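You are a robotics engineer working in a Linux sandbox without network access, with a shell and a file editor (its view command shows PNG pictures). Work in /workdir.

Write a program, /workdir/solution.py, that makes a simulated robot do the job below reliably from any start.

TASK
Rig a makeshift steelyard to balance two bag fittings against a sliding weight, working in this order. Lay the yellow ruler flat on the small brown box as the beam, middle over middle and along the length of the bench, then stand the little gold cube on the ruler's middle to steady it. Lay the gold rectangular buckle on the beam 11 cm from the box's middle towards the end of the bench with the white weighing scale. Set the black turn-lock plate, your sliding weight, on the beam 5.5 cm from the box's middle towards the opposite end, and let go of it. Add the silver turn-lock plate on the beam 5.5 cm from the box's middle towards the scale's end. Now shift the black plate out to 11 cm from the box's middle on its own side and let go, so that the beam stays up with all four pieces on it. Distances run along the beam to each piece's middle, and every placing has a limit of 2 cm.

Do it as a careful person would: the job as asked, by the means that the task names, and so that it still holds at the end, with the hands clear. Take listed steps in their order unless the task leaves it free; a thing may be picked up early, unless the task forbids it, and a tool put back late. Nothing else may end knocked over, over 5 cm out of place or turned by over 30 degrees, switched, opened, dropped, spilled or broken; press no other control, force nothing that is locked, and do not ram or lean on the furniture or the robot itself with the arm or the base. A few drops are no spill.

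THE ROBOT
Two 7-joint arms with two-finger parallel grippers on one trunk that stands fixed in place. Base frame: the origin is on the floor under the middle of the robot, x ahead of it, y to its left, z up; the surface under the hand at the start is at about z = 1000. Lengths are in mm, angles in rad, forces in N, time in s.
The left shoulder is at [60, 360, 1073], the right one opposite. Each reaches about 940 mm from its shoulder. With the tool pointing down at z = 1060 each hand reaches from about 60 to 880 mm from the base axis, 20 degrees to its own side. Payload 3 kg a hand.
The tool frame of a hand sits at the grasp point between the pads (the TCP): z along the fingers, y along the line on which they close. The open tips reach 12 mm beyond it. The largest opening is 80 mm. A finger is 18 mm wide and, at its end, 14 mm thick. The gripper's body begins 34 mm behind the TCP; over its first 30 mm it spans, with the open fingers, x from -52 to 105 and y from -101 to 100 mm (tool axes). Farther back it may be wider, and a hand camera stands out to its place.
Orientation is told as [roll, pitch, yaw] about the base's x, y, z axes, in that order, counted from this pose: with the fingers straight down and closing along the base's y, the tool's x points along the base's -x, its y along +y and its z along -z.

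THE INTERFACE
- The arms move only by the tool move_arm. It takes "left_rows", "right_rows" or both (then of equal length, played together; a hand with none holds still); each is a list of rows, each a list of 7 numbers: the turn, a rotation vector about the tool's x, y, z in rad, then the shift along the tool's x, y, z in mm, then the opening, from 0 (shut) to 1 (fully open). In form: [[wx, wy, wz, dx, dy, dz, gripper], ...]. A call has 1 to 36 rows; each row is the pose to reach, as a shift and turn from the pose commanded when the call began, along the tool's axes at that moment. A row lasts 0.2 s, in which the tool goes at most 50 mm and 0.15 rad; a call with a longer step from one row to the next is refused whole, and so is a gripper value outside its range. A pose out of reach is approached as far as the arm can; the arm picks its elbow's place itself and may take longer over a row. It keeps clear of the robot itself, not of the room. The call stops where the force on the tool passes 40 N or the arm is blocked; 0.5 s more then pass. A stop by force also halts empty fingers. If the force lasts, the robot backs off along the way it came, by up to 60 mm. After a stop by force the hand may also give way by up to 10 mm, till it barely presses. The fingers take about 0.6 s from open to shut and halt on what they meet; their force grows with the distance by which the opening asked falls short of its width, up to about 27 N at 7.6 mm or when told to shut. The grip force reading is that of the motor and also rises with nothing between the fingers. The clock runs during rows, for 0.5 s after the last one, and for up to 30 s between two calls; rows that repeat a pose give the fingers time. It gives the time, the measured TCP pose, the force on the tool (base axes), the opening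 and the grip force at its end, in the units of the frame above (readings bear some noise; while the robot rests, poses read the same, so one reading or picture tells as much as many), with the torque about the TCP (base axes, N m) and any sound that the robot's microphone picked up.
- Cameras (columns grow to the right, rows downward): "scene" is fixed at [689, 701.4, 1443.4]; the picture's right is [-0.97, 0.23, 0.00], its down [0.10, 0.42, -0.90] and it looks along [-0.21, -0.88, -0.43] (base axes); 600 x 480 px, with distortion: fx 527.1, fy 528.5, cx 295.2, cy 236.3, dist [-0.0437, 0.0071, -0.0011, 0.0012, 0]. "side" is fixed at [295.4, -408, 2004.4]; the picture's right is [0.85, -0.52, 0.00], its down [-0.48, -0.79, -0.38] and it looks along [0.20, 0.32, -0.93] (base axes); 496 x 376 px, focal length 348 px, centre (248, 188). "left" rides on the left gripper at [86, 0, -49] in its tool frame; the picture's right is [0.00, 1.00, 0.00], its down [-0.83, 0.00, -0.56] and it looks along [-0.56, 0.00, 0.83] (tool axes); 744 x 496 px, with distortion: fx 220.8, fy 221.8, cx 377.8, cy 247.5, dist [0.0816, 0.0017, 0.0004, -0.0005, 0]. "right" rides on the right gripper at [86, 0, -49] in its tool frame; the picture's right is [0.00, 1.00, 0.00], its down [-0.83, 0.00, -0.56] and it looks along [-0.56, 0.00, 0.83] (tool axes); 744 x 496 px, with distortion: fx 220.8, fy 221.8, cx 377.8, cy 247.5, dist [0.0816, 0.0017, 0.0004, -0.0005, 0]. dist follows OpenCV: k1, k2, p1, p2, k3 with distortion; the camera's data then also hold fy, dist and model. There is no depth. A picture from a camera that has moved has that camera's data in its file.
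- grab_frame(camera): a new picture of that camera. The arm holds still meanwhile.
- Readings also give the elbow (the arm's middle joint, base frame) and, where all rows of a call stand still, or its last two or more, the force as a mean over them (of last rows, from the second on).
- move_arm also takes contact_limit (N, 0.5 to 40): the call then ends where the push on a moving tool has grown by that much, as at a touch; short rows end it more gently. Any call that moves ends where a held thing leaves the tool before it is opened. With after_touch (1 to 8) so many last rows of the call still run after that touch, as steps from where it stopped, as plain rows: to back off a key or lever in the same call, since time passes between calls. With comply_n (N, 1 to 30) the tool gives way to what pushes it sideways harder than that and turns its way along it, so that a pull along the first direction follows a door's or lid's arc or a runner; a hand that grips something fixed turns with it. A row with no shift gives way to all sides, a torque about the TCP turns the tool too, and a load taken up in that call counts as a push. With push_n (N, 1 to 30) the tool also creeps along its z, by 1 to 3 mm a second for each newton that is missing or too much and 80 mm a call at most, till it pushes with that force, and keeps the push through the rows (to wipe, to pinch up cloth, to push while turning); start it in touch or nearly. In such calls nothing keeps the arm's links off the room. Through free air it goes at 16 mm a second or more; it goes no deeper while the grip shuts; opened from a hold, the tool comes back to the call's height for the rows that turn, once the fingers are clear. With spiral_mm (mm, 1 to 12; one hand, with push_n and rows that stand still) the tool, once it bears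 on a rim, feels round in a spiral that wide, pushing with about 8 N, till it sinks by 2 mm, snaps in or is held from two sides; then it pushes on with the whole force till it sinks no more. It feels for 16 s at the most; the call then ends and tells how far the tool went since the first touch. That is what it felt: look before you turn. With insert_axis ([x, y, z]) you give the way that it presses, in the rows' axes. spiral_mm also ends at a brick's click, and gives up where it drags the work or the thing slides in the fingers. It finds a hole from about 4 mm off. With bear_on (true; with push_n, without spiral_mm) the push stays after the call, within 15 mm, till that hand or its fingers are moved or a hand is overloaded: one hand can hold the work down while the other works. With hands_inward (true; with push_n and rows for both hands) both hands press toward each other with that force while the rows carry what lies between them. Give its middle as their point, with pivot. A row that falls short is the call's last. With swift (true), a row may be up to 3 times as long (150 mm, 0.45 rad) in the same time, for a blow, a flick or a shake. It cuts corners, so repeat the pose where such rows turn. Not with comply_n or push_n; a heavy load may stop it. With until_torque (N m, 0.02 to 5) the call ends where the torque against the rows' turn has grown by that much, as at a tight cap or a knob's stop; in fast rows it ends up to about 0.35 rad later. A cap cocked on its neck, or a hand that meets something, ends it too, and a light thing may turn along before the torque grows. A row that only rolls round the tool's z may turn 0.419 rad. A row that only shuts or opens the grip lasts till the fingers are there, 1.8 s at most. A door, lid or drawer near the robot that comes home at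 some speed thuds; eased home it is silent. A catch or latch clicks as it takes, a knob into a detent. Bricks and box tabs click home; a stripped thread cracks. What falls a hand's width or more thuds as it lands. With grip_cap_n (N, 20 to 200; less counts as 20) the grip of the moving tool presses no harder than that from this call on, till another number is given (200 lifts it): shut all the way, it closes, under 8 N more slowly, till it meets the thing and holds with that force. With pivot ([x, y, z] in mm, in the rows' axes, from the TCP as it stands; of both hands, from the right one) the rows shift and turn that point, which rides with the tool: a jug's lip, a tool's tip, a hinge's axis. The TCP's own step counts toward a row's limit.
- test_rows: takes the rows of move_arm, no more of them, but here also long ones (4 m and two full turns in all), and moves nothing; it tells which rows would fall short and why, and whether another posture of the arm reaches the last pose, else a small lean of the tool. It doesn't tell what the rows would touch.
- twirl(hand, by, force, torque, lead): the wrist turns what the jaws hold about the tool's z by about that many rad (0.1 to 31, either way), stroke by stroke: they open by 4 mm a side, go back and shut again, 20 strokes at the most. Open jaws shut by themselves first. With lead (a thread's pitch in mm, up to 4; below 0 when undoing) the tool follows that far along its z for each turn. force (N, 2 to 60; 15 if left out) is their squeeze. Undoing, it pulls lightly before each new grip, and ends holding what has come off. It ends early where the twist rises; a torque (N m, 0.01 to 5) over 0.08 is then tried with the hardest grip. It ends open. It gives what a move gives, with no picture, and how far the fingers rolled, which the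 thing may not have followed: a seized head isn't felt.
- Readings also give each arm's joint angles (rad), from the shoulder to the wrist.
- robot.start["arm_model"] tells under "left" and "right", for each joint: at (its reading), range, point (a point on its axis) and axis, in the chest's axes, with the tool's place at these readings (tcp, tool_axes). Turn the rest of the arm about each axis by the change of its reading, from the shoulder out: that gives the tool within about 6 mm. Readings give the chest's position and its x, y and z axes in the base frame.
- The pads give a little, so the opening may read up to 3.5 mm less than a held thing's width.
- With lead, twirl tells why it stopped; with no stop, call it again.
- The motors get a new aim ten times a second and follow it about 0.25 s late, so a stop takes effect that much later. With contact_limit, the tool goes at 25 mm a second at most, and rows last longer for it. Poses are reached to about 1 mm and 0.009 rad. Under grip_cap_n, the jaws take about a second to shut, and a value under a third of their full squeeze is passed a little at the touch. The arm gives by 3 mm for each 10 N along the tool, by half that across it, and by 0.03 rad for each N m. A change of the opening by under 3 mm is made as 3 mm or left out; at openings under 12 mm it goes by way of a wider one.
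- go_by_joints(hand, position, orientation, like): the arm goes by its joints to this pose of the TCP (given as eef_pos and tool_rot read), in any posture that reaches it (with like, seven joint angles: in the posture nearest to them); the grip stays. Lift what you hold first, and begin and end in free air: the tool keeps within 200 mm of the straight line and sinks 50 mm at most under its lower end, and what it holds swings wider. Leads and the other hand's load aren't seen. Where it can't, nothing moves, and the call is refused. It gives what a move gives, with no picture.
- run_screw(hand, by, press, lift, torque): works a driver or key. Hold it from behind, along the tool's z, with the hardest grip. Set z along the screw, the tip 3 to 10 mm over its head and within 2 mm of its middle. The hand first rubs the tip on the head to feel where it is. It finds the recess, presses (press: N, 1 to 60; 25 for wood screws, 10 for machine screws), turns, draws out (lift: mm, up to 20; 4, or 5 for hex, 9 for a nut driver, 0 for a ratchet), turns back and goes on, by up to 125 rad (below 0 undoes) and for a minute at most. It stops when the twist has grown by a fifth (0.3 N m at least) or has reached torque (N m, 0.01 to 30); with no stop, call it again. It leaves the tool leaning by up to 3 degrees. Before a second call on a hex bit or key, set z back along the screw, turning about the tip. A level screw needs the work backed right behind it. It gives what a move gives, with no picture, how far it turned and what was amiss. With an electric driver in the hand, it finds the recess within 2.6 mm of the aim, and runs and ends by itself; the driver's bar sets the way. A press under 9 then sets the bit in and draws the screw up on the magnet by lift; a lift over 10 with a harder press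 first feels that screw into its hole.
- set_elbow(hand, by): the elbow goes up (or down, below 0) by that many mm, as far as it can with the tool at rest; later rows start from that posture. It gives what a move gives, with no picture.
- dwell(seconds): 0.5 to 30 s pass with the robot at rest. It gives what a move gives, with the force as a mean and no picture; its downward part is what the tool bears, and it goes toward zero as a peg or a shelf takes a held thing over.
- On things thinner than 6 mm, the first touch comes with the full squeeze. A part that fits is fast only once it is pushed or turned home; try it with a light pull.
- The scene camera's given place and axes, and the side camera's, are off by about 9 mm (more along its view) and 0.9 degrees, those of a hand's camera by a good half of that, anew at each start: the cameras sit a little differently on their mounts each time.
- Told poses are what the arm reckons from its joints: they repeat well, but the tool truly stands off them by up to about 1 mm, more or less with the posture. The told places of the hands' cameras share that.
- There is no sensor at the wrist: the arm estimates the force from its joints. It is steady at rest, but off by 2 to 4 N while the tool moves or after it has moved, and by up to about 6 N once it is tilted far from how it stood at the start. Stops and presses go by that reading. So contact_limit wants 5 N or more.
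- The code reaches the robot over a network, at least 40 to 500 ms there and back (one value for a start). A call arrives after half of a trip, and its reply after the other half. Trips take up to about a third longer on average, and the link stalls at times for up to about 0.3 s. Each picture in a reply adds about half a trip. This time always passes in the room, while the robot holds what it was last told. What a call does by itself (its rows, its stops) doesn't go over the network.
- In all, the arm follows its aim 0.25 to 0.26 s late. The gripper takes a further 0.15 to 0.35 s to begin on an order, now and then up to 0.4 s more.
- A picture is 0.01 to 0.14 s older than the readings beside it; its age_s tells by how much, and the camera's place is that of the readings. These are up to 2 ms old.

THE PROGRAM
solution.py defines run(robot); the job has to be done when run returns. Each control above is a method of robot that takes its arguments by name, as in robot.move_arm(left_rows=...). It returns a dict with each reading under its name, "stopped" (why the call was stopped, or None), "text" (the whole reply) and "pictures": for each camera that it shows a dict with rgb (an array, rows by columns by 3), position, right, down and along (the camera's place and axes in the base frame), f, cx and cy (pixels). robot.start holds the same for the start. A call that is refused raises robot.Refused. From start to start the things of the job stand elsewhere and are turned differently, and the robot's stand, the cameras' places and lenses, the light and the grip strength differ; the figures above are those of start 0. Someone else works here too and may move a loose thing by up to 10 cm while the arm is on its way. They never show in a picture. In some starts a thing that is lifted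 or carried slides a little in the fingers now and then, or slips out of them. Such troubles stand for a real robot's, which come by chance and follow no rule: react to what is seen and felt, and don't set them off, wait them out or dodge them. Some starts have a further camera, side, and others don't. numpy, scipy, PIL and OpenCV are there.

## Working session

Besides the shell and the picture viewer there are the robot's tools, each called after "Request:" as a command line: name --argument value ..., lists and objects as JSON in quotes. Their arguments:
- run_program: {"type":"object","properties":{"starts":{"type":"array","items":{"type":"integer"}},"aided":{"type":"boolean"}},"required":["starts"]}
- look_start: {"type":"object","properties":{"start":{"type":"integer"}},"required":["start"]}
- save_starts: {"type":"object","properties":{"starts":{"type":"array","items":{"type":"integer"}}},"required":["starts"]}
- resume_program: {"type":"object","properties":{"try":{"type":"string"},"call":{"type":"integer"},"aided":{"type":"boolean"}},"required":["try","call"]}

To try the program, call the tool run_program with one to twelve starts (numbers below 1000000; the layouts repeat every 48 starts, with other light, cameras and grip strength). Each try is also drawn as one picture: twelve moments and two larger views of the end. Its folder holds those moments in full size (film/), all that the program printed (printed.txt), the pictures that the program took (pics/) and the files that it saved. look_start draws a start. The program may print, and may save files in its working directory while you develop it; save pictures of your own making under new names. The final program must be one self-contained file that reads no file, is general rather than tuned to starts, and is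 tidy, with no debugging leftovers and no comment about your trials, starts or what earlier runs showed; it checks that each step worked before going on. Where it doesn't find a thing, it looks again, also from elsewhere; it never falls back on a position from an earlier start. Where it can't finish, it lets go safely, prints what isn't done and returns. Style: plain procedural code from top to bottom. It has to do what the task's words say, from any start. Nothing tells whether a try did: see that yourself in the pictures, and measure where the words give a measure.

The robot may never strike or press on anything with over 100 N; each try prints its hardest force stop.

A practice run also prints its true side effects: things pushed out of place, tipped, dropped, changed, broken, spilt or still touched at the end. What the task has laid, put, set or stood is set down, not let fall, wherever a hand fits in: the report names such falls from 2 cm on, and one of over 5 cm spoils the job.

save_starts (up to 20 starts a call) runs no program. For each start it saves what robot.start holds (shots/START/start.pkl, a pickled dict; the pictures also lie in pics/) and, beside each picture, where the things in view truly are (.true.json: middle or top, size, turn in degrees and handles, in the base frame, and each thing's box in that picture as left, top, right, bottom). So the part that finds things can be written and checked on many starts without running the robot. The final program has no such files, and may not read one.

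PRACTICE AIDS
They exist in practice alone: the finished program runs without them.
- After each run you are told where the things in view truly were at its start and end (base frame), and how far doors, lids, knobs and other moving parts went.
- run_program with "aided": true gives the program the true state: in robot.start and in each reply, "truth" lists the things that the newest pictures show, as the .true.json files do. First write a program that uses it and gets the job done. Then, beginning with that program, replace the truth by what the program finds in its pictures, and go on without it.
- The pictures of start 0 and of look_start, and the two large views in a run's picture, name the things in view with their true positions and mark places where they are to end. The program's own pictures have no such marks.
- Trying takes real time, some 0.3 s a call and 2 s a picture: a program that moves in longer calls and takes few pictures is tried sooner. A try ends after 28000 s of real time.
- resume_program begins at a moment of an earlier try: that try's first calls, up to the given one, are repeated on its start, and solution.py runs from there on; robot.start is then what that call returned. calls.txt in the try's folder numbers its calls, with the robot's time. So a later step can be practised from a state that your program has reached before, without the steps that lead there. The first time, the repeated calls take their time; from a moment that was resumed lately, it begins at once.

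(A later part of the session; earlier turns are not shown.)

```bash
cd /workdir; ls; ls runs; cat runs/007_start1/dbg.txt | head -100
```

```text
build.sh
dev
pics
runs
shots
solution.py
start0
tools.py
v
003_start0
004_start6
005_start3
005_start36
006_start0
006_start1
006_start10
006_start11
006_start12
006_start2
006_start4
006_start5
006_start6
006_start7
006_start8
006_start9
007_start1
007_start6
  28.8 survey 33s box (721 -3 1000 y89) err 1 -3 0 a0; ruler (571 -208 1000 y90) err -1 0 0 a0; cube (733 -414 1000 y48) err -2 0 0 a-2; buckle (560 202 1000 y45) err 1 0 0 a0; black plate (642 241 1000 y89) err 2 -9 0 a0 BIG; silver plate (560 8 1000 y88) err 0 -2 0 a-1 along 90.0 [519, -665] [2208, 401] [array([0.38, 0.48, 0.51]), array([0.45, 0.48, 0.52])]
  28.8 PLAN 1s ruler 0 -> ruler right turn 0 lean 0 off 0 lift 0 [ 720.6   -3.5 1070.     1.6]
  44.8      #6 see ruler (572 -207 1000 y90) err 0 1 0 a0 fit 0.71 0.3s
  53.7      #7 see ruler (572 -207 1000 y90) err 0 1 0 a0 fit 0.62 0.3s
  55.9   pick True w 32.9 h 0.3 ruler (572 -208 1000 y90) err 0 0 0 a0
  61.7      #8 see box NONE fit 0.00 0.1s
  61.7    stays_put box None
  65.4      #9 see box NONE fit 0.00 0.1s
  65.4    stays_put box None
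  65.4    release ruler (721 -3 1071 y90) err 0 0 0 a1 ruler tilt 0.0
  69.4   set True
  73.8      #10 see box (719 1 1000 y90) err -1 1 0 a0 fit 0.56 0.2s
  73.8      #10 see ruler (721 -2 1070 y89) err 0 1 0 a0 fit 0.66 0.2s
  73.8 PLAN 0s cube 0 -> cube right turn 270 lean 0 off 0 lift 4 [7.212e+02 6.000e-01 1.073e+03 1.600e+00]
  80.3      #11 see cube (735 -414 1000 y52) err 0 0 0 a2 fit 0.60 0.1s
  85.5      #12 see cube (737 -416 1000 y51) err 2 -2 0 a1 fit 0.61 0.1s
  87.5   pick True w 21.8 h 0.0 cube (735 -414 1000 y52) err 0 0 0 a0
  98.4    release cube (721 1 1074 y89) err -2 1 0 a0 ruler tilt 0.0
 101.9   set True
 104.1      #13 see box (720 0 1000 y90) err 0 0 0 a0 fit 0.56 0.2s
 104.1      #13 see ruler (721 -3 1070 y89) err 0 0 0 a1 fit 0.55 0.2s
 104.1      #13 see cube (723 0 1073 y90) err 0 0 0 a1 fit 0.62 0.1s
 104.1 PLAN 0s buckle 110 -> buckle left turn 270 lean 0 off 0 lift 0 [ 722.2  110.5 1073.     1.6]
 114.6      #14 see buckle (560 201 1000 y46) err 1 -1 0 a1 fit 0.71 0.3s
 123.3      #15 see buckle (561 200 1000 y47) err 2 -2 0 a2 fit 0.58 0.2s
 125.8   pick True w 44.0 h 0.7 buckle (560 201 1000 y46) err 1 -1 0 a0
 135.2    release buckle (722 110 1074 y89) err 1 0 0 a1 ruler tilt 0.0
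 138.7   set True
 141.3      #16 see box (721 -1 1000 y90) err 1 -1 0 a1 fit 0.49 0.1s
 141.3      #16 see ruler (723 -8 1070 y89) err 2 -5 0 a0 fit 0.45 0.2s
 141.3      #16 see cube (724 -1 1073 y89) err 1 -1 0 a0 fit 0.63 0.1s
 141.3      #16 see buckle (722 106 1073 y87) err 1 -4 0 a-1 fit 0.47 0.2s
 141.3 PLAN 0s black plate -55 -> black plate left turn 180 lean -10 off 0 lift 7 [ 722.9  -56.  1073.     1.6]
 147.7      #17 see black plate (640 248 1000 y89) err 0 -2 0 a-1 fit 0.57 0.2s
 153.0      #18 see black plate (640 245 1000 y89) err 0 -5 0 a-1 fit 0.41 0.4s
 155.8   pick True w 5.2 h -0.0 black plate (640 248 1000 y89) err 0 -2 0 a0
 166.4    release black plate (723 -56 1074 y89) err 1 -2 0 a0 ruler tilt 0.0
 169.7   set True
 174.8      #19 see box (721 -1 1000 y89) err 1 -1 0 a0 fit 0.50 0.1s
 174.8      #19 see ruler (724 -8 1070 y89) err 3 -5 0 a0 fit 0.48 0.2s
 174.8      #19 see cube (724 0 1073 y89) err 1 0 0 a1 fit 0.60 0.1s
 174.8      #19 see buckle (723 108 1073 y92) err 2 -2 0 a3 fit 0.44 0.3s
 174.8      #19 see black plate (724 -56 1073 y89) err 2 -2 0 a0 fit 0.66 0.2s
 174.8 PLAN 0s silver plate 55 -> silver plate left turn 180 lean 0 off 0 lift 7 [ 724.7   54.1 1073.     1.6]
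 181.7      #20 see silver plate (559 8 1000 y90) err -1 -2 0 a0 fit 0.51 0.3s
 187.1      #21 see silver plate (560 7 1000 y89) err 0 -3 0 a-1 fit 0.44 0.3s
 189.4   pick True w 5.2 h 0.0 silver plate (559 8 1000 y90) err 0 -2 0 a0
 197.2    release silver plate (725 54 1074 y89) err 0 -1 0 a0 ruler tilt 0.0
 200.7   set True
 205.8      #22 see box (721 -1 1000 y89) err 1 -1 0 a-1 fit 0.50 0.2s
 205.8      #22 see ruler (724 -7 1070 y89) err 3 -4 0 a0 fit 0.46 0.3s
 205.8      #22 see cube (724 0 1073 y89) err 1 0 0 a0 fit 0.59 0.1s
 205.8      #22 see buckle (723 107 1073 y86) err 2 -3 0 a-3 fit 0.48 0.3s
 205.8      #22 see black plate (724 -56 1073 y89) err 2 -2 0 a0 fit 0.64 0.2s
 205.8      #22 see silver plate (726 56 1073 y89) err 1 1 0 a0 fit 0.62 0.2s
 205.8 PLAN 0s black plate -110 -> black plate right turn 0 lean 0 off 0 lift 7 [ 722.4 -110.8 1073.     1.6]
 221.9      #23 see black plate (722 -53 1073 y88) err 0 1 0 a0 fit 0.66 0.4s
 227.4      #24 see black plate (722 -51 1073 y89) err 0 3 0 a1 fit 0.40 0.5s
 229.9   pick True w 5.2 h 0.0 black plate (722 -53 1073 y88) err -1 2 0 a0
 235.6    release black plate (722 -111 1074 y89) err -1 1 0 a0 ruler tilt 0.0
 239.1   set True
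 243.9      #25 see box (720 0 1000 y90) err 0 0 0 a0 fit 0.51 0.1s
 243.9      #25 see ruler (723 -3 1070 y89) err 2 0 0 a1 fit 0.60 0.2s
 243.9      #25 see cube (722 0 1073 y89) err -1 0 0 a1 fit 0.64 0.1s
 243.9      #25 see buckle (721 113 1073 y90) err 0 3 0 a2 fit 0.49 0.2s
 243.9      #25 see black plate (724 -113 1073 y90) err 1 -1 0 a1 fit 0.49 0.1s
 243.9      #25 see silver plate (725 56 1073 y89) err 0 1 0 a0 fit 0.61 0.2s
 250.7 END box (720 0 1000 y90) err 0 0 0 a0; ruler (723 -3 1070 y89) err 2 0 0 a1; cube (722 0 1073 y89) err -1 0 0 a1; buckle (721 113 1073 y90) err 0 3 0 a2; black plate (724 -113 1073 y90) err 1 -1 0 a1; silver plate (725 56 1073 y89) err 0 1 0 a0
```

```bash
cd /workdir; cat dev/p1_head.py dev/p2_vision.py
```

```text
"""Rig a steelyard: a ruler on a box, a cube on its middle, two fittings and a sliding weight.

Lengths are in mm and angles in rad, in the robot's base frame.
A thing's place is [x, y, z, yaw, pitch, roll] of the middle of its foot; yaw follows its long side.
A tool pose is [x, y, z, yaw, lean]; the lean is a turn about the line on which the fingers close.
"""
import itertools

import cv2
import numpy as np
from scipy.spatial.transform import Rotation

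QUARTER = np.pi / 2
HANDS = ("left", "right")

# The job: each thing and its distance from the box's middle, positive towards the scale.
STEPS = (("ruler", 0), ("cube", 0), ("buckle", 110), ("black plate", -55),
         ("silver plate", 55), ("black plate", -110))
PLATES = ("black plate", "silver plate")
PIECES = ("cube", "buckle") + PLATES

# The things: length, width and height.
SIZE = {"box": (80, 70, 70), "ruler": (313, 34, 3), "cube": (22, 22, 22), "buckle": (45, 37, 5),
        "black plate": (42, 28, 17), "silver plate": (42, 28, 17)}

# Their shapes as blocks (lowest and highest corner), where one block is not enough.
PLATE_SHAPE = (((-21, -14, 0), (21, 14, 2.6)), ((-9.6, -2.7, 9.5), (9.6, 2.7, 16)))
SHAPE = {"black plate": PLATE_SHAPE, "silver plate": PLATE_SHAPE,
         "buckle": (((-17, 14.8, 1.5), (17, 17.8, 3.5)), ((-17, -17.8, 1.5), (17, -14.8, 3.5)),
                    ((18.9, -13, 1.5), (21.9, 13, 3.5)), ((-21.9, -13, 1.5), (-18.9, 13, 3.5)),
                    ((-17, -1, 3), (17, 1, 4.3)))}

# Their colours as bounds on yellowness, log(G G / R B) less the bench's, and redness, log(R / G).
COLOURLESS = ((-0.2, -0.2), (0.15, 0.14))
TINT = {"bench": ((-0.1, 0.12), (0.07, 0.6)), "box": ((0.05, 0.0), (0.35, 0.45)),
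        "ruler": ((0.15, -0.1), (9, 0.22)), "cube": ((0.25, 0.13), (9, 9)), "buckle": ((0.17, 0.09), (9, 9)),
        "black plate": COLOURLESS, "silver plate": COLOURLESS, "scale": COLOURLESS}
LEAST_FIT = 0.36    # of a shape's edges to a picture's, for a thing to count as seen
MAP_CORNER, MAP_STEP, MAP_SHAPE = (150, -1000), 4, (250, 500)

# Ways to hold each thing: the tool's yaw against its long side in degrees, the width between the
# pads (None for a grip askew, only good for a move on the bench), the finger tips' height over
# its foot, the largest lean in degrees, the offsets from its middle, and a cost.
PLATE_GRIPS = (((0,), 5.5, 7, 45, (0, -6, 6), 0), ((90,), 20, 7, 45, (0,), 15),
               ((-25, 25, -50, 50), None, 9, 45, (0,), 50))
GRIPS = {"ruler": (((0,), 33, 0, 15, (0, -20, 20, -40, 40, -60, 60, -80, 80, -100, 100), 0),),
         "cube": (((0, 90), 22, 4, 45, (0, -6, 6), 0), ((0, 90), 22, 13, 45, (0, -6, 6), 15),
                  ((22, 45, 68, 112, 135, 158), None, 12, 45, (0,), 50)),
         "buckle": (((0,), 36, 0, 45, (0, -10, 10), 0), ((90,), 44, 0, 45, (0, -8, 8), 3),
                    ((22, 45, 68, 112, 135, 158), None, 0, 40, (0,), 50)),
         "black plate": PLATE_GRIPS, "silver plate": PLATE_GRIPS}

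# The hand without its fingers, as blocks in the tool's axes (lowest and highest corner).
HAND_BLOCKS = (((-24, -102, -70), (24, 102, -34)), ((-33, -102, -112), (33, 102, -70)),
               ((-53, -19, -92), (-24, 19, -46)), ((70, -18, -88), (106, 18, -47)),
               ((33, -8, -106), (70, 8, -72)), ((-48, -48, -240), (48, 48, -112)))
PADS = (((-8.7, 40.2, -6), (8.5, 49.5, 9.2)), ((-8.7, -49.5, -6), (8.5, -40.2, 9.2)))  # dark, when open
TIP, FINGER_HALF_WIDTH, FULL_OPENING = 12.0, 9.0, 80.0
SHOULDER = {"left": np.array([60.0, 360.0, 1073.0]), "right": np.array([60.0, -360.0, 1073.0])}
OUTWARD = {"left": 1, "right": -1}
ARM_LENGTH, WRIST_BACK, WRIST_OFFSET, ARM_RADIUS = 719.0, 207.0, 88.0, 62.0
LAST_JOINT, LEAST_SPARE = (-3.45, 1.90), 4.0

# Where the left hand waits, and from where else it looks over the bench; the right hand mirrors it.
LOOKOUTS = ((400, 400, 1260, 0, 0.15), (640, 370, 1250, 0, 0.1), (640, 100, 1230, 0, 0.1))

robot = None
state = {}    # latest readings, each hand's aim and opening, the bench's height and direction
places = {}   # where each thing was last seen


class Stuck(Exception):
    """The job cannot be carried on."""


# ---------------------------------------------------------------- geometry

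def heading(angle):
    return np.array([np.cos(angle), np.sin(angle), 0.0])


def nearest_angle(angle, to, period=2 * np.pi):
    return to + (angle - to + period / 2) % period - period / 2


def turn_z(angle):
    c, s = np.cos(angle), np.sin(angle)
    return np.array([[c, -s, 0], [s, c, 0], [0, 0, 1.0]])


def axes_of(place):
    return Rotation.from_euler("ZYX", place[..., 3:]).as_matrix()


def tool_axes(pose):
    c, s = np.cos(pose[4]), np.sin(pose[4])
    return turn_z(pose[3]) @ np.array([[-c, 0, -s], [0, 1, 0], [s, 0, -c]])


def shifted(pose, by):
    return np.r_[pose[:3] + by, pose[3:]]


def backed_off(pose, by):
    return shifted(pose, -by * tool_axes(pose)[:, 2])


def skin(blocks, spacing=7.0):
    """Points spread over the faces of some blocks."""
    points = []
    for low, high in blocks:
        ticks = [np.linspace(a, b, int(np.ceil((b - a) / spacing)) + 1) for a, b in zip(low, high)]
        grid = np.stack(np.meshgrid(*ticks), -1).reshape(-1, 3)
        points.append(grid[(np.isclose(grid, low) | np.isclose(grid, high)).any(1)])
    return np.vstack(points)


def finger_blocks(opening):
    gap = opening / 2
    return [((-x, min(s * gap, s * (gap + y)), z0), (x, max(s * gap, s * (gap + y)), z1))
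            for s in (-1, 1) for x, y, z0, z1 in ((9, 14, -6, TIP), (11, 26, -34, -6))]


def block_of(name):
    length, width, height = SIZE[name]
    return (-length / 2, -width / 2, 0), (length / 2, width / 2, height)


def shape_of(name):
    return np.array(SHAPE.get(name, [block_of(name)]), float)


def distance_to(points, place, size):
    """Distance of each point from a block that stands at a place; below 0 inside it."""
    local = (points - place[:3]) @ axes_of(place) - [0, 0, size[2] / 2]
    beyond = np.abs(local) - np.array(size) / 2
    return np.linalg.norm(np.maximum(beyond, 0), axis=-1) + np.minimum(beyond.max(-1), 0)


HAND_SKIN = skin(HAND_BLOCKS)
OPEN_HAND_SKIN = np.vstack([HAND_SKIN, skin(finger_blocks(FULL_OPENING))])




# ---------------------------------------------------------------- seeing

def view_of(picture, origin, axes):
    """A picture freed of its lens's distortion, with the place and axes of its camera."""
    lens = np.array([[picture["f"], 0, picture["cx"]], [0, picture.get("fy", picture["f"]), picture["cy"]], [0, 0, 1]])
    rows, columns = picture["rgb"].shape[:2]
    source = cv2.initUndistortRectifyMap(lens, np.array(picture.get("dist", [0.0] * 5)), None, lens,
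                                         (columns, rows), cv2.CV_32FC2)[0]
    rgb = cv2.remap(picture["rgb"], source, None, cv2.INTER_CUBIC, borderMode=cv2.BORDER_REPLICATE)
    inside = cv2.inRange(source, (3, 3), (columns - 4, rows - 4)) > 0
    return {"rgb": rgb.astype(np.float32), "lens": lens, "origin": origin, "axes": axes,
            "depth": np.where(inside, 5000, 0).astype(np.float32), "edges": {}}


def at_points(view, image, points):
    """An image's values where some points show in a view, and the points' depths."""
    spots = (points - view["origin"]) @ view["axes"] @ view["lens"].T
    depth = np.maximum(spots[..., 2], 1)
    column, row = (np.clip(spots[..., i] / depth, 0, image.shape[1 - i] - 1).round().astype(int) for i in (0, 1))
    return image[row, column], depth


def in_sight(view, points):
    nearest, depth = at_points(view, view["depth"], points)
    return nearest > depth - 2


def with_solids(view, solids):
    """The view, knowing how far it sees past some solids, each an origin, axes and blocks."""
    rows, columns = view["depth"].shape
    column, row = np.meshgrid(np.arange(0.5, columns, 2), np.arange(0.5, rows, 2))
    rays = np.tensordot(view["axes"] @ np.linalg.inv(view["lens"]), [column, row, np.ones_like(row)], 1)
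    depth = np.full(row.shape, 5000, np.float32)
    for origin, axes, blocks in solids:
        eye, local = (view["origin"] - origin) @ axes, np.tensordot(axes.T, rays, 1).astype(np.float32) + 1e-9
        for low, high in blocks:
            one, other = (np.float32(corner - eye)[:, None, None] / local for corner in (low, high))
            enter, leave = np.minimum(one, other).max(0), np.maximum(one, other).min(0)
            depth = np.where((enter > 0) & (enter < leave), np.minimum(depth, enter), depth)
    depth = cv2.resize(depth, (columns, rows), interpolation=cv2.INTER_NEAREST)
    return dict(view, depth=np.minimum(view["depth"], depth))


def with_colours(view):
    """The view with each pixel's yellowness, against that of the bench, and its redness."""
    red, green, blue = np.log(cv2.GaussianBlur(view["rgb"], (0, 0), 1) + 8).transpose(2, 0, 1)
    yellowness, redness = 2 * green - red - blue, red - green
    wood = (redness > 0.15) & (np.abs(yellowness) < 0.15)
    return dict(view, colours=np.dstack([yellowness - (np.median(yellowness[wood]) if wood.any() else 0), redness]))


def tinted(view, name):
    return cv2.inRange(view["colours"], *TINT[name]) // 255


def edge_field(view, blur):
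    """Each pixel's edge as a vector of twice its angle, about 1 long on the ridge of a clear edge."""
    if blur not in view["edges"]:
        smooth = cv2.GaussianBlur(view["rgb"], (0, 0), blur)
        dx, dy = (cv2.Sobel(smooth, -1, *order, scale=blur / 8) for order in ((1, 0), (0, 1)))
        xx, yy, xy = (cv2.transform(a * b, np.ones((1, 3))) for a, b in ((dx, dx), (dy, dy), (dx, dy)))
        reach = 2 * int(blur + 1) + 1
        ridge = cv2.dilate(xx + yy, np.ones((reach, reach), np.uint8)) + 20
        view["edges"][blur] = np.dstack([(yy - xx) / ridge, -2 * xy / ridge])
    return view["edges"][blur]


def edge_model(blocks, count):
    """Points along the edges of some blocks, and for each edge its direction, the normals of the two
    faces that meet there, its weight, and whether it also shows as a crease between those faces."""
    edges = []
    for (low, high), axis, *sides in itertools.product(np.array(blocks, float), range(3), (-1, 1), (-1, 1)):
        size = high - low
        along, one, other = np.roll(np.eye(3), -axis, 0) * np.c_[[1, *sides]]
        parts = (np.arange(count)[:, None] + 0.5) / count - 0.5
        if size[axis] > 7:
            edges.append((low + size * (0.5 + parts * along + (one + other) / 2), along, one, other,
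                          min(size[axis], 60), size.min() > 20))
    return [np.array(column, np.float32) for column in zip(*edges)]


def edge_match(view, model, trials, blur):
    """How well a model's edges lie on the picture's at each trial place, and the share of them in sight."""
    points, ways, one, other, weights, creases = model
    turns = axes_of(trials)
    eye = np.einsum("nij,ni->nj", turns, view["origin"] - trials[:, :3]).astype(np.float32)
    first, second = (eye @ normals.T > (points[:, 0] * normals).sum(1) for normals in (one, other))
    weights = weights * ((first ^ second) | (first & second & (creases > 0)))
    lens = (view["lens"] @ view["axes"].T @ turns).astype(np.float32)
    spot = lens @ points.reshape(-1, 3).T - lens @ eye[:, :, None]
    depth = np.maximum(spot[:, 2], 3)
    u, v = spot[:, 0] / depth, spot[:, 1] / depth
    seen = (cv2.remap(view["depth"], u, v, cv2.INTER_NEAREST) > depth - 2).reshape(-1, *points.shape[:2])
    field = cv2.remap(edge_field(view, blur), u, v, cv2.INTER_LINEAR).reshape(*seen.shape, 2)
    field = (seen[:, :, None].astype(np.float32) @ field)[:, :, 0]
    way, middle = lens @ ways.T, slice(points.shape[1] // 2, None, points.shape[1])
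    du, dv = (way[:, i] * spot[:, 2, middle] - spot[:, i, middle] * way[:, 2] for i in (0, 1))
    agreement = (field[..., 0] * (du * du - dv * dv) + field[..., 1] * 2 * du * dv) / (du * du + dv * dv + 1e-6)
    share = seen.mean(2)
    support = np.sqrt(np.maximum(agreement, 0) / points.shape[1] * share)
    share = (weights * share).sum(1) / weights.sum(1)
    return ((weights * support).sum(1) / weights.sum(1) / (0.7 * share + 0.3)) ** 2, share


NUDGES = np.vstack([np.zeros(6), np.random.RandomState(0).uniform(-1, 1, (100, 6)),
                    np.kron(np.linspace(-2.5, 2.5, 12)[:, None], np.eye(6))])


def refine(view, model, place, spread, blurs):
    """Nudge a place, by less and less, till the model fits best. Gives the place, fit and share in sight."""
    for blur in blurs:
        nudges = NUDGES * spread
        trials = place + np.c_[nudges[:, :3] @ turn_z(place[3]).T, nudges[:, 3:]]
        fit, seen = edge_match(view, model, trials, blur)
        best = np.argmax(fit)
        place, spread = trials[best], np.multiply(spread, 0.65)
    return place, fit[best], seen[best]


def calibrate(picture, tool_origin, tool_turn):
    """Where a hand's camera truly sits in the tool's frame, going by the open pads, and how well they fit."""
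    origin = (picture["position"] - tool_origin) @ tool_turn
    axes = tool_turn.T @ np.array([picture[key] for key in ("right", "down", "along")]).T
    view, model = view_of(dict(picture, rgb=np.minimum(picture["rgb"], 100)), origin, axes), edge_model(PADS, 12)
    rough = refine(view, model, np.zeros(6), [12, 12, 12, 0, 0, 0], (6, 6, 3, 3))[0]
    pads, fit, _ = refine(view, model, rough, [3, 3, 3, 0.02, 0, 0], (3, 2, 2, 1, 1, 1, 1))
    return fit, (origin - pads[:3]) @ axes_of(pads), axes_of(pads).T @ axes


def rests_of(name, fallen):
    """How a thing may lie, as its height over the bench, its pitch and its roll."""
    top = SIZE["box"][2]
    if name == "box":
        return [(0, 0, 0)]
    if name == "ruler":
        slopes = np.radians([3, 6, 10, 14, 18, 23, 28] if fallen else [])
        return [(0, 0, 0), (top, 0, 0)] + [(SIZE[name][0] / 2 * np.sin(slope), slope, 0) for slope in slopes]
    return [(0, 0, 0), (top, 0, 0), (top + SIZE["ruler"][2], 0, 0)]


def is_borne(name, points):
    """Whether there is a known surface under each of some points."""
    borne = on_map("top", points) & (points[:, 2] < state["bench"] + 30)
    for other in {"box", "ruler"} & places.keys() - {name}:
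        above = points[:, 2] - places[other][2] - SIZE[other][2]
        borne |= (distance_to(points, places[other], SIZE[other]) < 6) & (np.abs(above) < 2)
    return borne


def trial_places(view, name, near, radius, step, fallen):
    """The places around a point, in every turn, at which the picture has a thing's colour."""
    length, width, height = SIZE[name]
    ticks = np.arange(-radius, radius + 1, step)
    around = np.stack(np.meshgrid(ticks, ticks, [0]), -1).reshape(-1, 3)
    around = around[np.linalg.norm(around, axis=1) <= radius]
    coloured = cv2.blur(tinted(view, name).astype(np.float32), (9, 9)) > 0.1
    trials = []
    for level, pitch, roll in rests_of(name, fallen):
        points = around + [near[0], near[1], state["bench"] + level]
        points = points[at_points(view, coloured & (view["depth"] > 0), points + [0, 0, height / 2])[0]]
        points = points[on_map("top", points) if pitch or roll else is_borne(name, points)]
        period = 2 * np.pi if pitch or roll else QUARTER if length == width else np.pi
        for yaw in np.linspace(0, period, int(period * length / 2 / step) + 2)[1:]:
            trials.append(np.c_[points, np.tile([yaw, pitch, roll], (len(points), 1))])
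    return np.vstack(trials)


def on_faces(view, image, name, place):
    """An image's values on those parts of a thing that nothing else hides."""
    points = skin(shape_of(name) + [[1, 1, 0], [-1, -1, 0]], SIZE[name][1] / 10) @ axes_of(place).T + place[:3]
    return at_points(view, image, points[in_sight(view, points)])[0]


def past_others(view, name):
    return with_solids(view, [(place[:3], axes_of(place), shape_of(other) + [[-2, -2, 0], [2, 2, 0]])
                              for other, place in places.items() if other != name])


def sightings(view, name, near, radius, fallen=False):
    """Where a thing shows in a view, within a radius of a point, as (fit, place), the best first."""
    length, width, _ = SIZE[name]
    view = past_others(view, name)
    step = (2.5 if radius < 300 else 3.5) if name in PIECES else 5
    per_mm = view["lens"][0, 0] / min(np.linalg.norm(near[:3] - view["origin"]), 250)
    blur = float(np.clip(round(0.6 * step * per_mm), 2, 5))
    trials = trial_places(view, name, near, radius, step, fallen)
    rough, fine = edge_model(shape_of(name), 5), edge_model(shape_of(name), 16)
    fits = np.zeros(len(trials))
    for first in range(0, len(trials), 2000):
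        fits[first:first + 2000] = edge_match(view, rough, trials[first:first + 2000], blur)[0]
    starts = [places[name]] if name in places else []
    while len(starts) < 8 and fits.max(initial=0) > 0.1:
        starts.append(trials[np.argmax(fits)])
        fits[np.linalg.norm((trials[:, :3] - starts[-1][:3]) * [1, 1, 3], axis=1) < width / 3] = 0
    others = [place[:3] for other, place in places.items() if other != name and {name, other} <= set(PIECES)]
    found = []
    for start in starts:
        sloping = name == "ruler" and start[4] != 0
        spread = [max(step, length / 20), step, 5 * sloping, 3 * step / length, 0.04 * sloping, 0]
        place, fit, seen = refine(view, fine, start, spread, (blur, 2) * (1 + sloping) + (1.3, 0.8, 0.8, 0.8))
        fit -= 0.08 * bool(start[4] or start[5])
        if fit > LEAST_FIT and seen > 0.55 and all(np.linalg.norm(place[:3] - point) > 18 for point in others):
            tint = on_faces(view, tinted(view, name), name, place)
            if tint.sum() > 0.15 * len(tint):
                found.append((fit, place))
    return best_first(found)


def best_first(entries):
    return sorted(entries, key=lambda entry: -entry[0])


def is_missing(view, name):
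    """Whether a view shows a thing's place well, and the thing is not there."""
    _, fit, seen = refine(past_others(view, name), edge_model(shape_of(name), 16), places[name],
                          [2, 2, 0, 0.01, 0, 0], (3, 2, 1.3, 0.8))
    return seen > 0.55 and fit < 0.2


def tell_plates_apart(views):
    """Swap the two plates' names if the one taken for black has the lighter shadows."""
    shades = []
    for name in PLATES:
        greys = [on_faces(past_others(view, name), view["rgb"].mean(2), name, places[name]) for view in views]
        shades.append(np.median([np.percentile(grey, 10) for grey in greys if len(grey) > 300] or [128]))
    if shades[0] > shades[1]:
        places["black plate"], places["silver plate"] = places["silver plate"], places["black plate"]


def map_cells():
    x, y = np.meshgrid(np.arange(MAP_SHAPE[0]), np.arange(MAP_SHAPE[1]), indexing="ij")
    return np.dstack([MAP_CORNER + MAP_STEP * np.dstack([x, y]), np.full(MAP_SHAPE, state["bench"])])


def on_map(kind, points):
    cells = np.clip((points[:, :2] - MAP_CORNER) / MAP_STEP, 0, np.subtract(MAP_SHAPE, 1)).round().astype(int)
    return state[kind][cells[:, 0], cells[:, 1]] > 0


def seen_in(views, name):
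    """The cells of the map at which any of some views shows a colour."""
    cells = map_cells()
    return np.uint8(np.any([at_points(view, tinted(view, name), cells)[0] & in_sight(view, cells) for view in views], 0))


def map_bench(views):
    """Note where the bench's top is, where it is bare, and how its front edge runs."""
    count, labels = cv2.connectedComponents(cv2.morphologyEx(seen_in(views, "bench"), cv2.MORPH_OPEN, np.ones((5, 5))))
    if count < 2:
        raise Stuck("the bench was not found")
    bare = np.uint8(labels == 1 + np.argmax(np.bincount(labels.ravel())[1:]))
    state["bare"] = cv2.morphologyEx(bare, cv2.MORPH_CLOSE, np.ones((5, 5)))
    state["top"] = cv2.dilate(cv2.fillConvexPoly(bare.copy(), cv2.convexHull(cv2.findNonZero(bare)), 1), np.ones((7, 7)))
    columns = np.flatnonzero(bare.sum(0) > 0.5 * bare.sum(0).max())
    edge = map_cells()[bare.argmax(0)[columns], columns, :2]
    dx, dy, *state["front"] = cv2.fitLine(np.float32(edge), cv2.DIST_L1, 0, 0.01, 0.001).ravel()
    state["along"] = float(nearest_angle(np.arctan2(dy, dx), QUARTER, np.pi))


def map_ends(views):
    """Wall off what stands at the bench's two ends, and note at which of them the white scale is."""
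    turn = turn_z(state["along"])
    front = np.r_[state["front"], state["bench"]]
    front += turn[:, 0] * ((places["box"][:3] - front) @ turn[:, 0])
    along, across, _ = ((map_cells() - front) @ turn).transpose(2, 0, 1)
    outlines = cv2.findContours(state["bare"], cv2.RETR_EXTERNAL, cv2.CHAIN_APPROX_SIMPLE)[0]
    taken = ((cv2.drawContours(state["bare"].copy(), outlines, -1, 1, cv2.FILLED) == 0)
             & np.any([in_sight(view, map_cells()) for view in views], 0)
             & (np.abs(along) > 220) & (-350 < across) & (across < -20))
    taken = cv2.morphologyEx(np.uint8(taken), cv2.MORPH_OPEN, cv2.getStructuringElement(cv2.MORPH_ELLIPSE, (17, 17))) > 0
    white, whiteness = seen_in(views, "scale"), {}
    for side in (1, -1):
        distance = (side * along)[taken & (side * along > 0)].min(initial=1000)
        wall = np.r_[front + turn @ [side * (distance + 200), -250, 0], state["along"], 0, 0]
        state["ends"].append((wall, (400, 500, 195)))
        whiteness[side] = white[taken & (side * along > 0) & (side * along < distance + 150)].sum()
    state["scale side"] = max(whiteness, key=whiteness.get)
    state["whiteness"] = whiteness
```

```bash
cd /workdir; cat dev/p3_plan.py dev/p4_move.py
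```

```text
# ---------------------------------------------------------------- planning

def bearing(hand, pose):
    x, y, _ = pose[:3] - SHOULDER[hand]
    return np.arctan2(y, x)


def wrist_of(hand, pose):
    """The wrist's middle when the arm reaches out straight to a pose, and the way it points."""
    along = tool_axes(pose)[:, 2]
    out = pose[:3] - WRIST_BACK * along - SHOULDER[hand]
    out = out - along * (out @ along)
    out /= np.linalg.norm(out)
    return pose[:3] - WRIST_BACK * along - WRIST_OFFSET * out, out


def spare_reach(hand, pose):
    return ARM_LENGTH - np.linalg.norm(wrist_of(hand, pose)[0] - SHOULDER[hand])


def within_reach(hand, pose):
    """The pose, drawn in towards the shoulder if it is too far out."""
    for _ in range(3):
        pose = shifted(pose, -max(0, LEAST_SPARE - spare_reach(hand, pose)) * heading(bearing(hand, pose)))
    return pose


def within_wrist_range(hand, pose):
    """The pose with its yaw counted as the last joint can take it, or None."""
    x, y, _ = wrist_of(hand, pose)[1] @ tool_axes(pose)
    joint = nearest_angle(-OUTWARD[hand] * np.arctan2(y, -x), np.mean(LAST_JOINT))
    if not LAST_JOINT[0] < joint < LAST_JOINT[1]:
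        return None
    return np.r_[pose[:3], nearest_angle(pose[3], bearing(hand, pose) + OUTWARD[hand] * joint), pose[4]]


def is_raised(place):
    return place[2] > state["bench"] + 30


def obstacles(scene, *left_out):
    return [(place, SIZE[name]) for name, place in scene.items() if name not in left_out] + state["ends"]


def clearance(hand, pose, fingers, blocks):
    """The least gap between the hand or forearm and the blocks or the bench."""
    axes = tool_axes(pose)
    body, fingers = HAND_SKIN @ axes.T + pose[:3], fingers @ axes.T + pose[:3]
    wrist = wrist_of(hand, pose)[0]
    forearm = wrist + np.linspace(0, 0.4, 8)[:, None] * (SHOULDER[hand] + [0, 0, 160] - wrist)
    gaps = [body[:, 2].min() - state["bench"]]
    for place, size in blocks:
        top = place[2] + size[2]
        if forearm[:, 2].min() < top + ARM_RADIUS + 15:
            gaps.append(distance_to(forearm, place, size).min() - ARM_RADIUS)
        if distance_to(pose[:3], place, size) < 220:
            near = np.vstack([body[body[:, 2] < top + 15], fingers[fingers[:, 2] < top - 1]])
            gaps.append(distance_to(near, place, size).min(initial=np.inf))
    return min(gaps)


def grips_of(name):
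    """Every way to hold a thing, the plainest first."""
    length, _, height = SIZE[name]
    grips = []
    for turns, width, lift, most_lean, offsets, cost in GRIPS[name]:
        opening = min((width or length + 12) + 18, FULL_OPENING)
        fingers = skin(finger_blocks(opening))
        for hand, turn, flip, lean, offset in itertools.product(
                HANDS, turns, (0, 180), range(-most_lean, most_lean + 1, 5), offsets):
            tilt = np.radians(lean)
            grips.append({"name": name, "hand": hand, "turn": np.radians(turn + flip), "lean": tilt,
                          "offset": offset, "width": width, "opening": opening, "fingers": fingers,
                          "lift": lift, "depth": height - lift,
                          "height": lift + TIP * np.cos(tilt) + FINGER_HALF_WIDTH * abs(np.sin(tilt)),
                          "cost": cost + abs(lean) * (1 if lift else 3) + 120 * abs(offset) / length})
    return sorted(grips, key=lambda grip: grip["cost"])


def pose_for(grip, place):
    point = place[:3] + axes_of(place) @ (grip["offset"] * heading(grip["turn"]) + [0, 0, grip["height"]])
    lean = grip["lean"] + place[4] * np.cos(grip["turn"])
    return within_wrist_range(grip["hand"], np.r_[point, place[3] + grip["turn"], lean])


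def way_out(grip, pose):
    """The poses from a grip back along the fingers to where the hand waits and looks."""
    back = 36 if pose[2] > state["bench"] + 60 else 60
    return [pose] + [within_reach(grip["hand"], backed_off(pose, by)) for by in range(12, back + 1, 12)]


def grip_cost(grip, place, blocks, least_gap=4):
    """What it costs to bring a grip to a place and away again; infinite where it can't be done."""
    hand, pose = grip["hand"], pose_for(grip, place)
    if pose is None:
        return np.inf
    spare = min(spare_reach(hand, pose), spare_reach(hand, backed_off(pose, grip["depth"] + 4)))
    if spare < least_gap:
        return np.inf
    way = way_out(grip, pose)
    way += [within_reach(hand, shifted(way[-1], [0, 0, up]))
            for up in np.arange(15, state["bench"] + 110 - way[-1][2], 15)]
    gap = np.inf
    for step in way:
        gap = min(gap, clearance(hand, step, grip["fingers"], blocks))
        if gap < least_gap:
            return np.inf
    return (2 * max(0, 12 - gap) + 0.4 * max(0, 20 - spare) + 0.01 * (400 - OUTWARD[hand] * place[1])
            + 2 * abs(pose[3] - bearing(hand, pose)))


def goal_places(name, distance, scene):
    """The places, alike but for their turn, at which a thing is to end; each with a cost."""
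    box, along = scene["box"], state["along"]
    if name == "ruler":
        return [(np.r_[box[:2], box[2] + SIZE["box"][2], along + flip, 0, 0], 0) for flip in (0, np.pi)]
    beam = scene["ruler"]
    direction = nearest_angle(beam[3], along, np.pi)
    point = beam[:3] + heading(direction) * (state["scale side"] * distance + (box[:3] - beam[:3]) @ heading(direction))
    return [(np.r_[point[:2], beam[2] + SIZE["ruler"][2], direction + k * QUARTER, 0, 0], 8 * (k % 2))
            for k in range(4)]


def cheapest(options):
    return min(options, key=lambda option: option[0], default=(np.inf, None, None))


def best_carry(name, goals, scene):
    """The cheapest way to carry a thing to one of its goals, as (cost, grip, goal)."""
    blocks = obstacles(scene, name)
    best = (np.inf, None, None)
    for grip in grips_of(name):
        cost = grip["cost"]
        if grip["width"] and cost < best[0]:
            cost += grip_cost(grip, scene[name], blocks)
            if cost < best[0]:
                best = cheapest([best] + [(cost + extra + grip_cost(grip, goal, blocks), grip, goal)
                                          for goal, extra in goals])
    return best


def good_grips(grips, targets, blocks):
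    """Those grips that work at one of some places and cost little more than the best, with their cost."""
    found, least = [], np.inf
    for grip in grips:
        if grip["cost"] < least + 20:
            cost = grip["cost"] + min(extra + grip_cost(grip, place, blocks) for place, extra in targets)
            least = min(least, cost)
            found.append((cost, grip))
    return sorted((entry for entry in found if entry[0] < least + 20), key=lambda entry: entry[0])


def cheapest_at(place, priced_grips, blocks):
    best = (np.inf, None, None)
    for cost, grip in priced_grips:
        if cost < best[0]:
            best = cheapest([best, (cost + grip_cost(grip, place, blocks), grip, place)])
    return best


def clear_spots(name, scene):
    """Bare places on the bench, away from the beam and the other things, each with a cost."""
    box, others = scene["box"], obstacles(scene, name)
    beam = np.r_[box[:3], state["along"], 0, 0]
    outline = skin([block_of(name)], 15) @ turn_z(state["along"]).T
    spots = []
    for along, across in itertools.product(range(-390, 391, 30), range(-180, 181, 30)):
        spot = shifted(beam, turn_z(state["along"]) @ [along, across, 0])
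        room = min(distance_to(outline + spot[:3], place, size).min() for place, size in others)
        beam_room = np.inf if name == "ruler" else distance_to(spot[:3], beam, SIZE["ruler"])
        if room > 22 and beam_room > 90 and on_map("bare", outline + spot[:3]).all():
            spots.append((0.02 * np.linalg.norm(spot[:2] - scene[name][:2])
                          + 0.2 * max(0, 60 - room) + 0.05 * max(0, 160 - beam_room), spot))
    return sorted(spots, key=lambda entry: entry[0])


def best_detour(name, goals, scene, later):
    """The cheapest carry to a clear spot from which a thing can go on to its goal later."""
    now_blocks, later_blocks, grips = obstacles(scene, name), obstacles(later, name), grips_of(name)
    first = good_grips(grips, [(scene[name], 0)], now_blocks)
    second = good_grips([grip for grip in grips if grip["width"]], goals, later_blocks)
    best = (np.inf, None, None)
    for extra, spot in clear_spots(name, scene) if first and second else ():
        if first[0][0] + second[0][0] + extra + 12 > best[0]:
            break
        turned = [spot + [0, 0, 0, k * QUARTER, 0, 0] for k in (range(4) if name == "cube" else (0, 2))]
        cost, grip, place = cheapest(cheapest_at(place, first, now_blocks) for place in turned)
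        if cost + second[0][0] + extra < best[0]:
            onward = min(cheapest_at(place, second, later_blocks)[0] for place in turned)
            best = cheapest([best, (cost + onward + extra, grip, place)])
    return best


def plan_carry(name, distance, beam_laid):
    """The next carry for a thing, as (grip, goal, whether that is only a stop on the bench)."""
    later = dict(places)
    if name != "ruler" and not beam_laid:
        later["ruler"] = goal_places("ruler", 0, places)[0][0]
    goals = goal_places(name, distance, later)
    cost, grip, goal = best_carry(name, goals, later)
    in_the_way = name != "ruler" and not beam_laid and (
        is_raised(places[name]) or distance_to(places[name][:3], places["ruler"], SIZE["ruler"]) < 20)
    if cost > 35 or in_the_way:
        detour = best_detour(name, goals, places, later)
        if detour[0] + 5 < cost or in_the_way:
            return detour[1], detour[2], True
    return grip, goal, False


# ---------------------------------------------------------------- moving

def reading(hand, what):
    return np.array(state["reply"][f"{hand}_{what}"], float)


def measured_pose(hand):
    point, (_, lean, yaw) = reading(hand, "eef_pos"), reading(hand, "tool_rot")
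    rough_yaw = bearing(hand, point) + OUTWARD[hand] * reading(hand, "joint angles")[6]
    return np.r_[point, nearest_angle(yaw, rough_yaw), lean]


def measured_axes(hand):
    return Rotation.from_euler("xyz", reading(hand, "tool_rot")).as_matrix() @ np.diag([-1.0, 1, -1])


def move_through(hand, poses, **options):
    """One call of the arm, a row for each pose. Tells whether it ran to its end."""
    aim, axes = state["aim"][hand], state["axes"][hand]
    rows = [[*Rotation.from_matrix(axes.T @ tool_axes(pose)).as_rotvec(), *((pose[:3] - aim[:3]) @ axes),
             state["opening"][hand] / FULL_OPENING] for pose in poses]
    state["reply"] = robot.move_arm(**{f"{hand}_rows": np.array(rows).tolist()}, **options)
    state["aim"][hand], state["axes"][hand] = poses[-1], tool_axes(poses[-1])
    return not state["reply"]["stopped"]


def is_at_aim(hand, within):
    miss = measured_pose(hand) - state["aim"][hand]
    return np.linalg.norm(miss[:3]) < within and np.abs(miss[3:]).max() < within / 100


def follow(hand, way, step, **options):
    """Take the tool through some poses, so many mm a row. Tells whether it came to the last."""
    poses = [state["aim"][hand]]
    for end in way:
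        start = poses[-1]
        count = max(1, np.linalg.norm(end[:3] - start[:3]) / step, np.abs(end[3:] - start[3:]).sum() / 0.12)
        poses += list(np.linspace(start, end, int(np.ceil(count)) + 1)[1:])
    for first in range(1, len(poses), 30):
        part = poses[first:first + 30]
        going = move_through(hand, part, **options)
        for _ in range(2):
            if going and not is_at_aim(hand, 2):
                going = move_through(hand, part[-1:] * 3, **options)
        if not going or not is_at_aim(hand, 4):
            if not going or not is_at_aim(hand, 30):
                state["aim"][hand], state["axes"][hand] = measured_pose(hand), measured_axes(hand)
            return False
    return True


def set_fingers(hand, opening):
    state["opening"][hand] = opening
    follow(hand, [state["aim"][hand]] * 2, 1)


def feel_along(hand, way, step):
    """Follow a way gently, and give up where the tool twice meets something at one spot."""
    for _ in range(4):
        before = state["aim"][hand]
        ahead = np.argmin([np.linalg.norm(pose[:3] - before[:3]) for pose in way])
        if follow(hand, way[min(ahead + 1, len(way) - 1):], step, contact_limit=6):
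            return True
        if np.linalg.norm(state["aim"][hand][:3] - before[:3]) < 1.5 or has_slipped():
            break
    return False


def has_slipped():
    return "left the tool" in (state["reply"]["stopped"] or "")


def safe_height(pose, held=None):
    """The height at which the hand, and what it holds, passes over the bench and all on it."""
    points = np.vstack([OPEN_HAND_SKIN, held["skin"]] if held else [OPEN_HAND_SKIN]) @ tool_axes(pose).T
    height = state["bench"] + (30 if held else 100) - points[:, 2].min()
    for place, size in obstacles(places, held and held["name"]):
        top = place[2] + size[2] + size[0] / 2 * abs(np.sin(place[4]))
        level = (points + pose[:3]) * [1, 1, 0] + [0, 0, place[2]]
        over = points[distance_to(level, place * [1, 1, 1, 1, 0, 0], size) < 15, 2]
        height = max(height, top + 10 - over.min(initial=np.inf))
    return height


def travel(hand, goal, held=None, via=None):
    """Go to a pose over everything in the way; low with a load, well up without one."""
    start = state["aim"][hand]
    corners = np.array([start, goal] if via is None else [start, np.r_[via[:2], goal[2:]], goal])
    legs = np.maximum(np.linalg.norm(np.diff(corners[:, :2], axis=0), axis=1) / 24,
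                      np.abs(np.diff(corners[:, 3:], axis=0)).sum(1) / 0.11)
    if legs.sum() < 0.5:
        return follow(hand, [goal], 20)
    way = np.vstack([start] + [np.linspace(a, b, int(leg) + 2)[1:] for a, b, leg in zip(corners, corners[1:], legs)])
    if held:
        way[:, 2] = min(start[2], goal[2])
    needed = np.array([max(safe_height(pose, held), safe_height(within_reach(hand, shifted(pose, [0, 0, 60])), held))
                       for pose in way])
    apart = np.abs(np.subtract.outer(np.arange(len(way)), np.arange(len(way))))
    way[:, 2] = np.maximum(way[:, 2], (needed - 20 * np.maximum(apart - 1, 0)).max(1))
    return follow(hand, [within_reach(hand, pose) for pose in way] + [goal], 32 if held else 45)


def lookout(hand, number):
    return np.multiply(LOOKOUTS[number], [1, OUTWARD[hand], 1, 1, 1])


def park(hand):
    state["opening"][hand] = FULL_OPENING
    for _ in range(2):
        if np.abs(state["aim"][hand] - lookout(hand, 0)).max() > 0.1:
            travel(hand, lookout(hand, 0))


def bring(hand, pose, opening=FULL_OPENING):
    """Take an empty hand to a pose, with the other one out of the way."""
    park(HANDS[hand == "left"])
    state["opening"][hand], state["hand"] = opening, hand
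    return travel(hand, pose)
```

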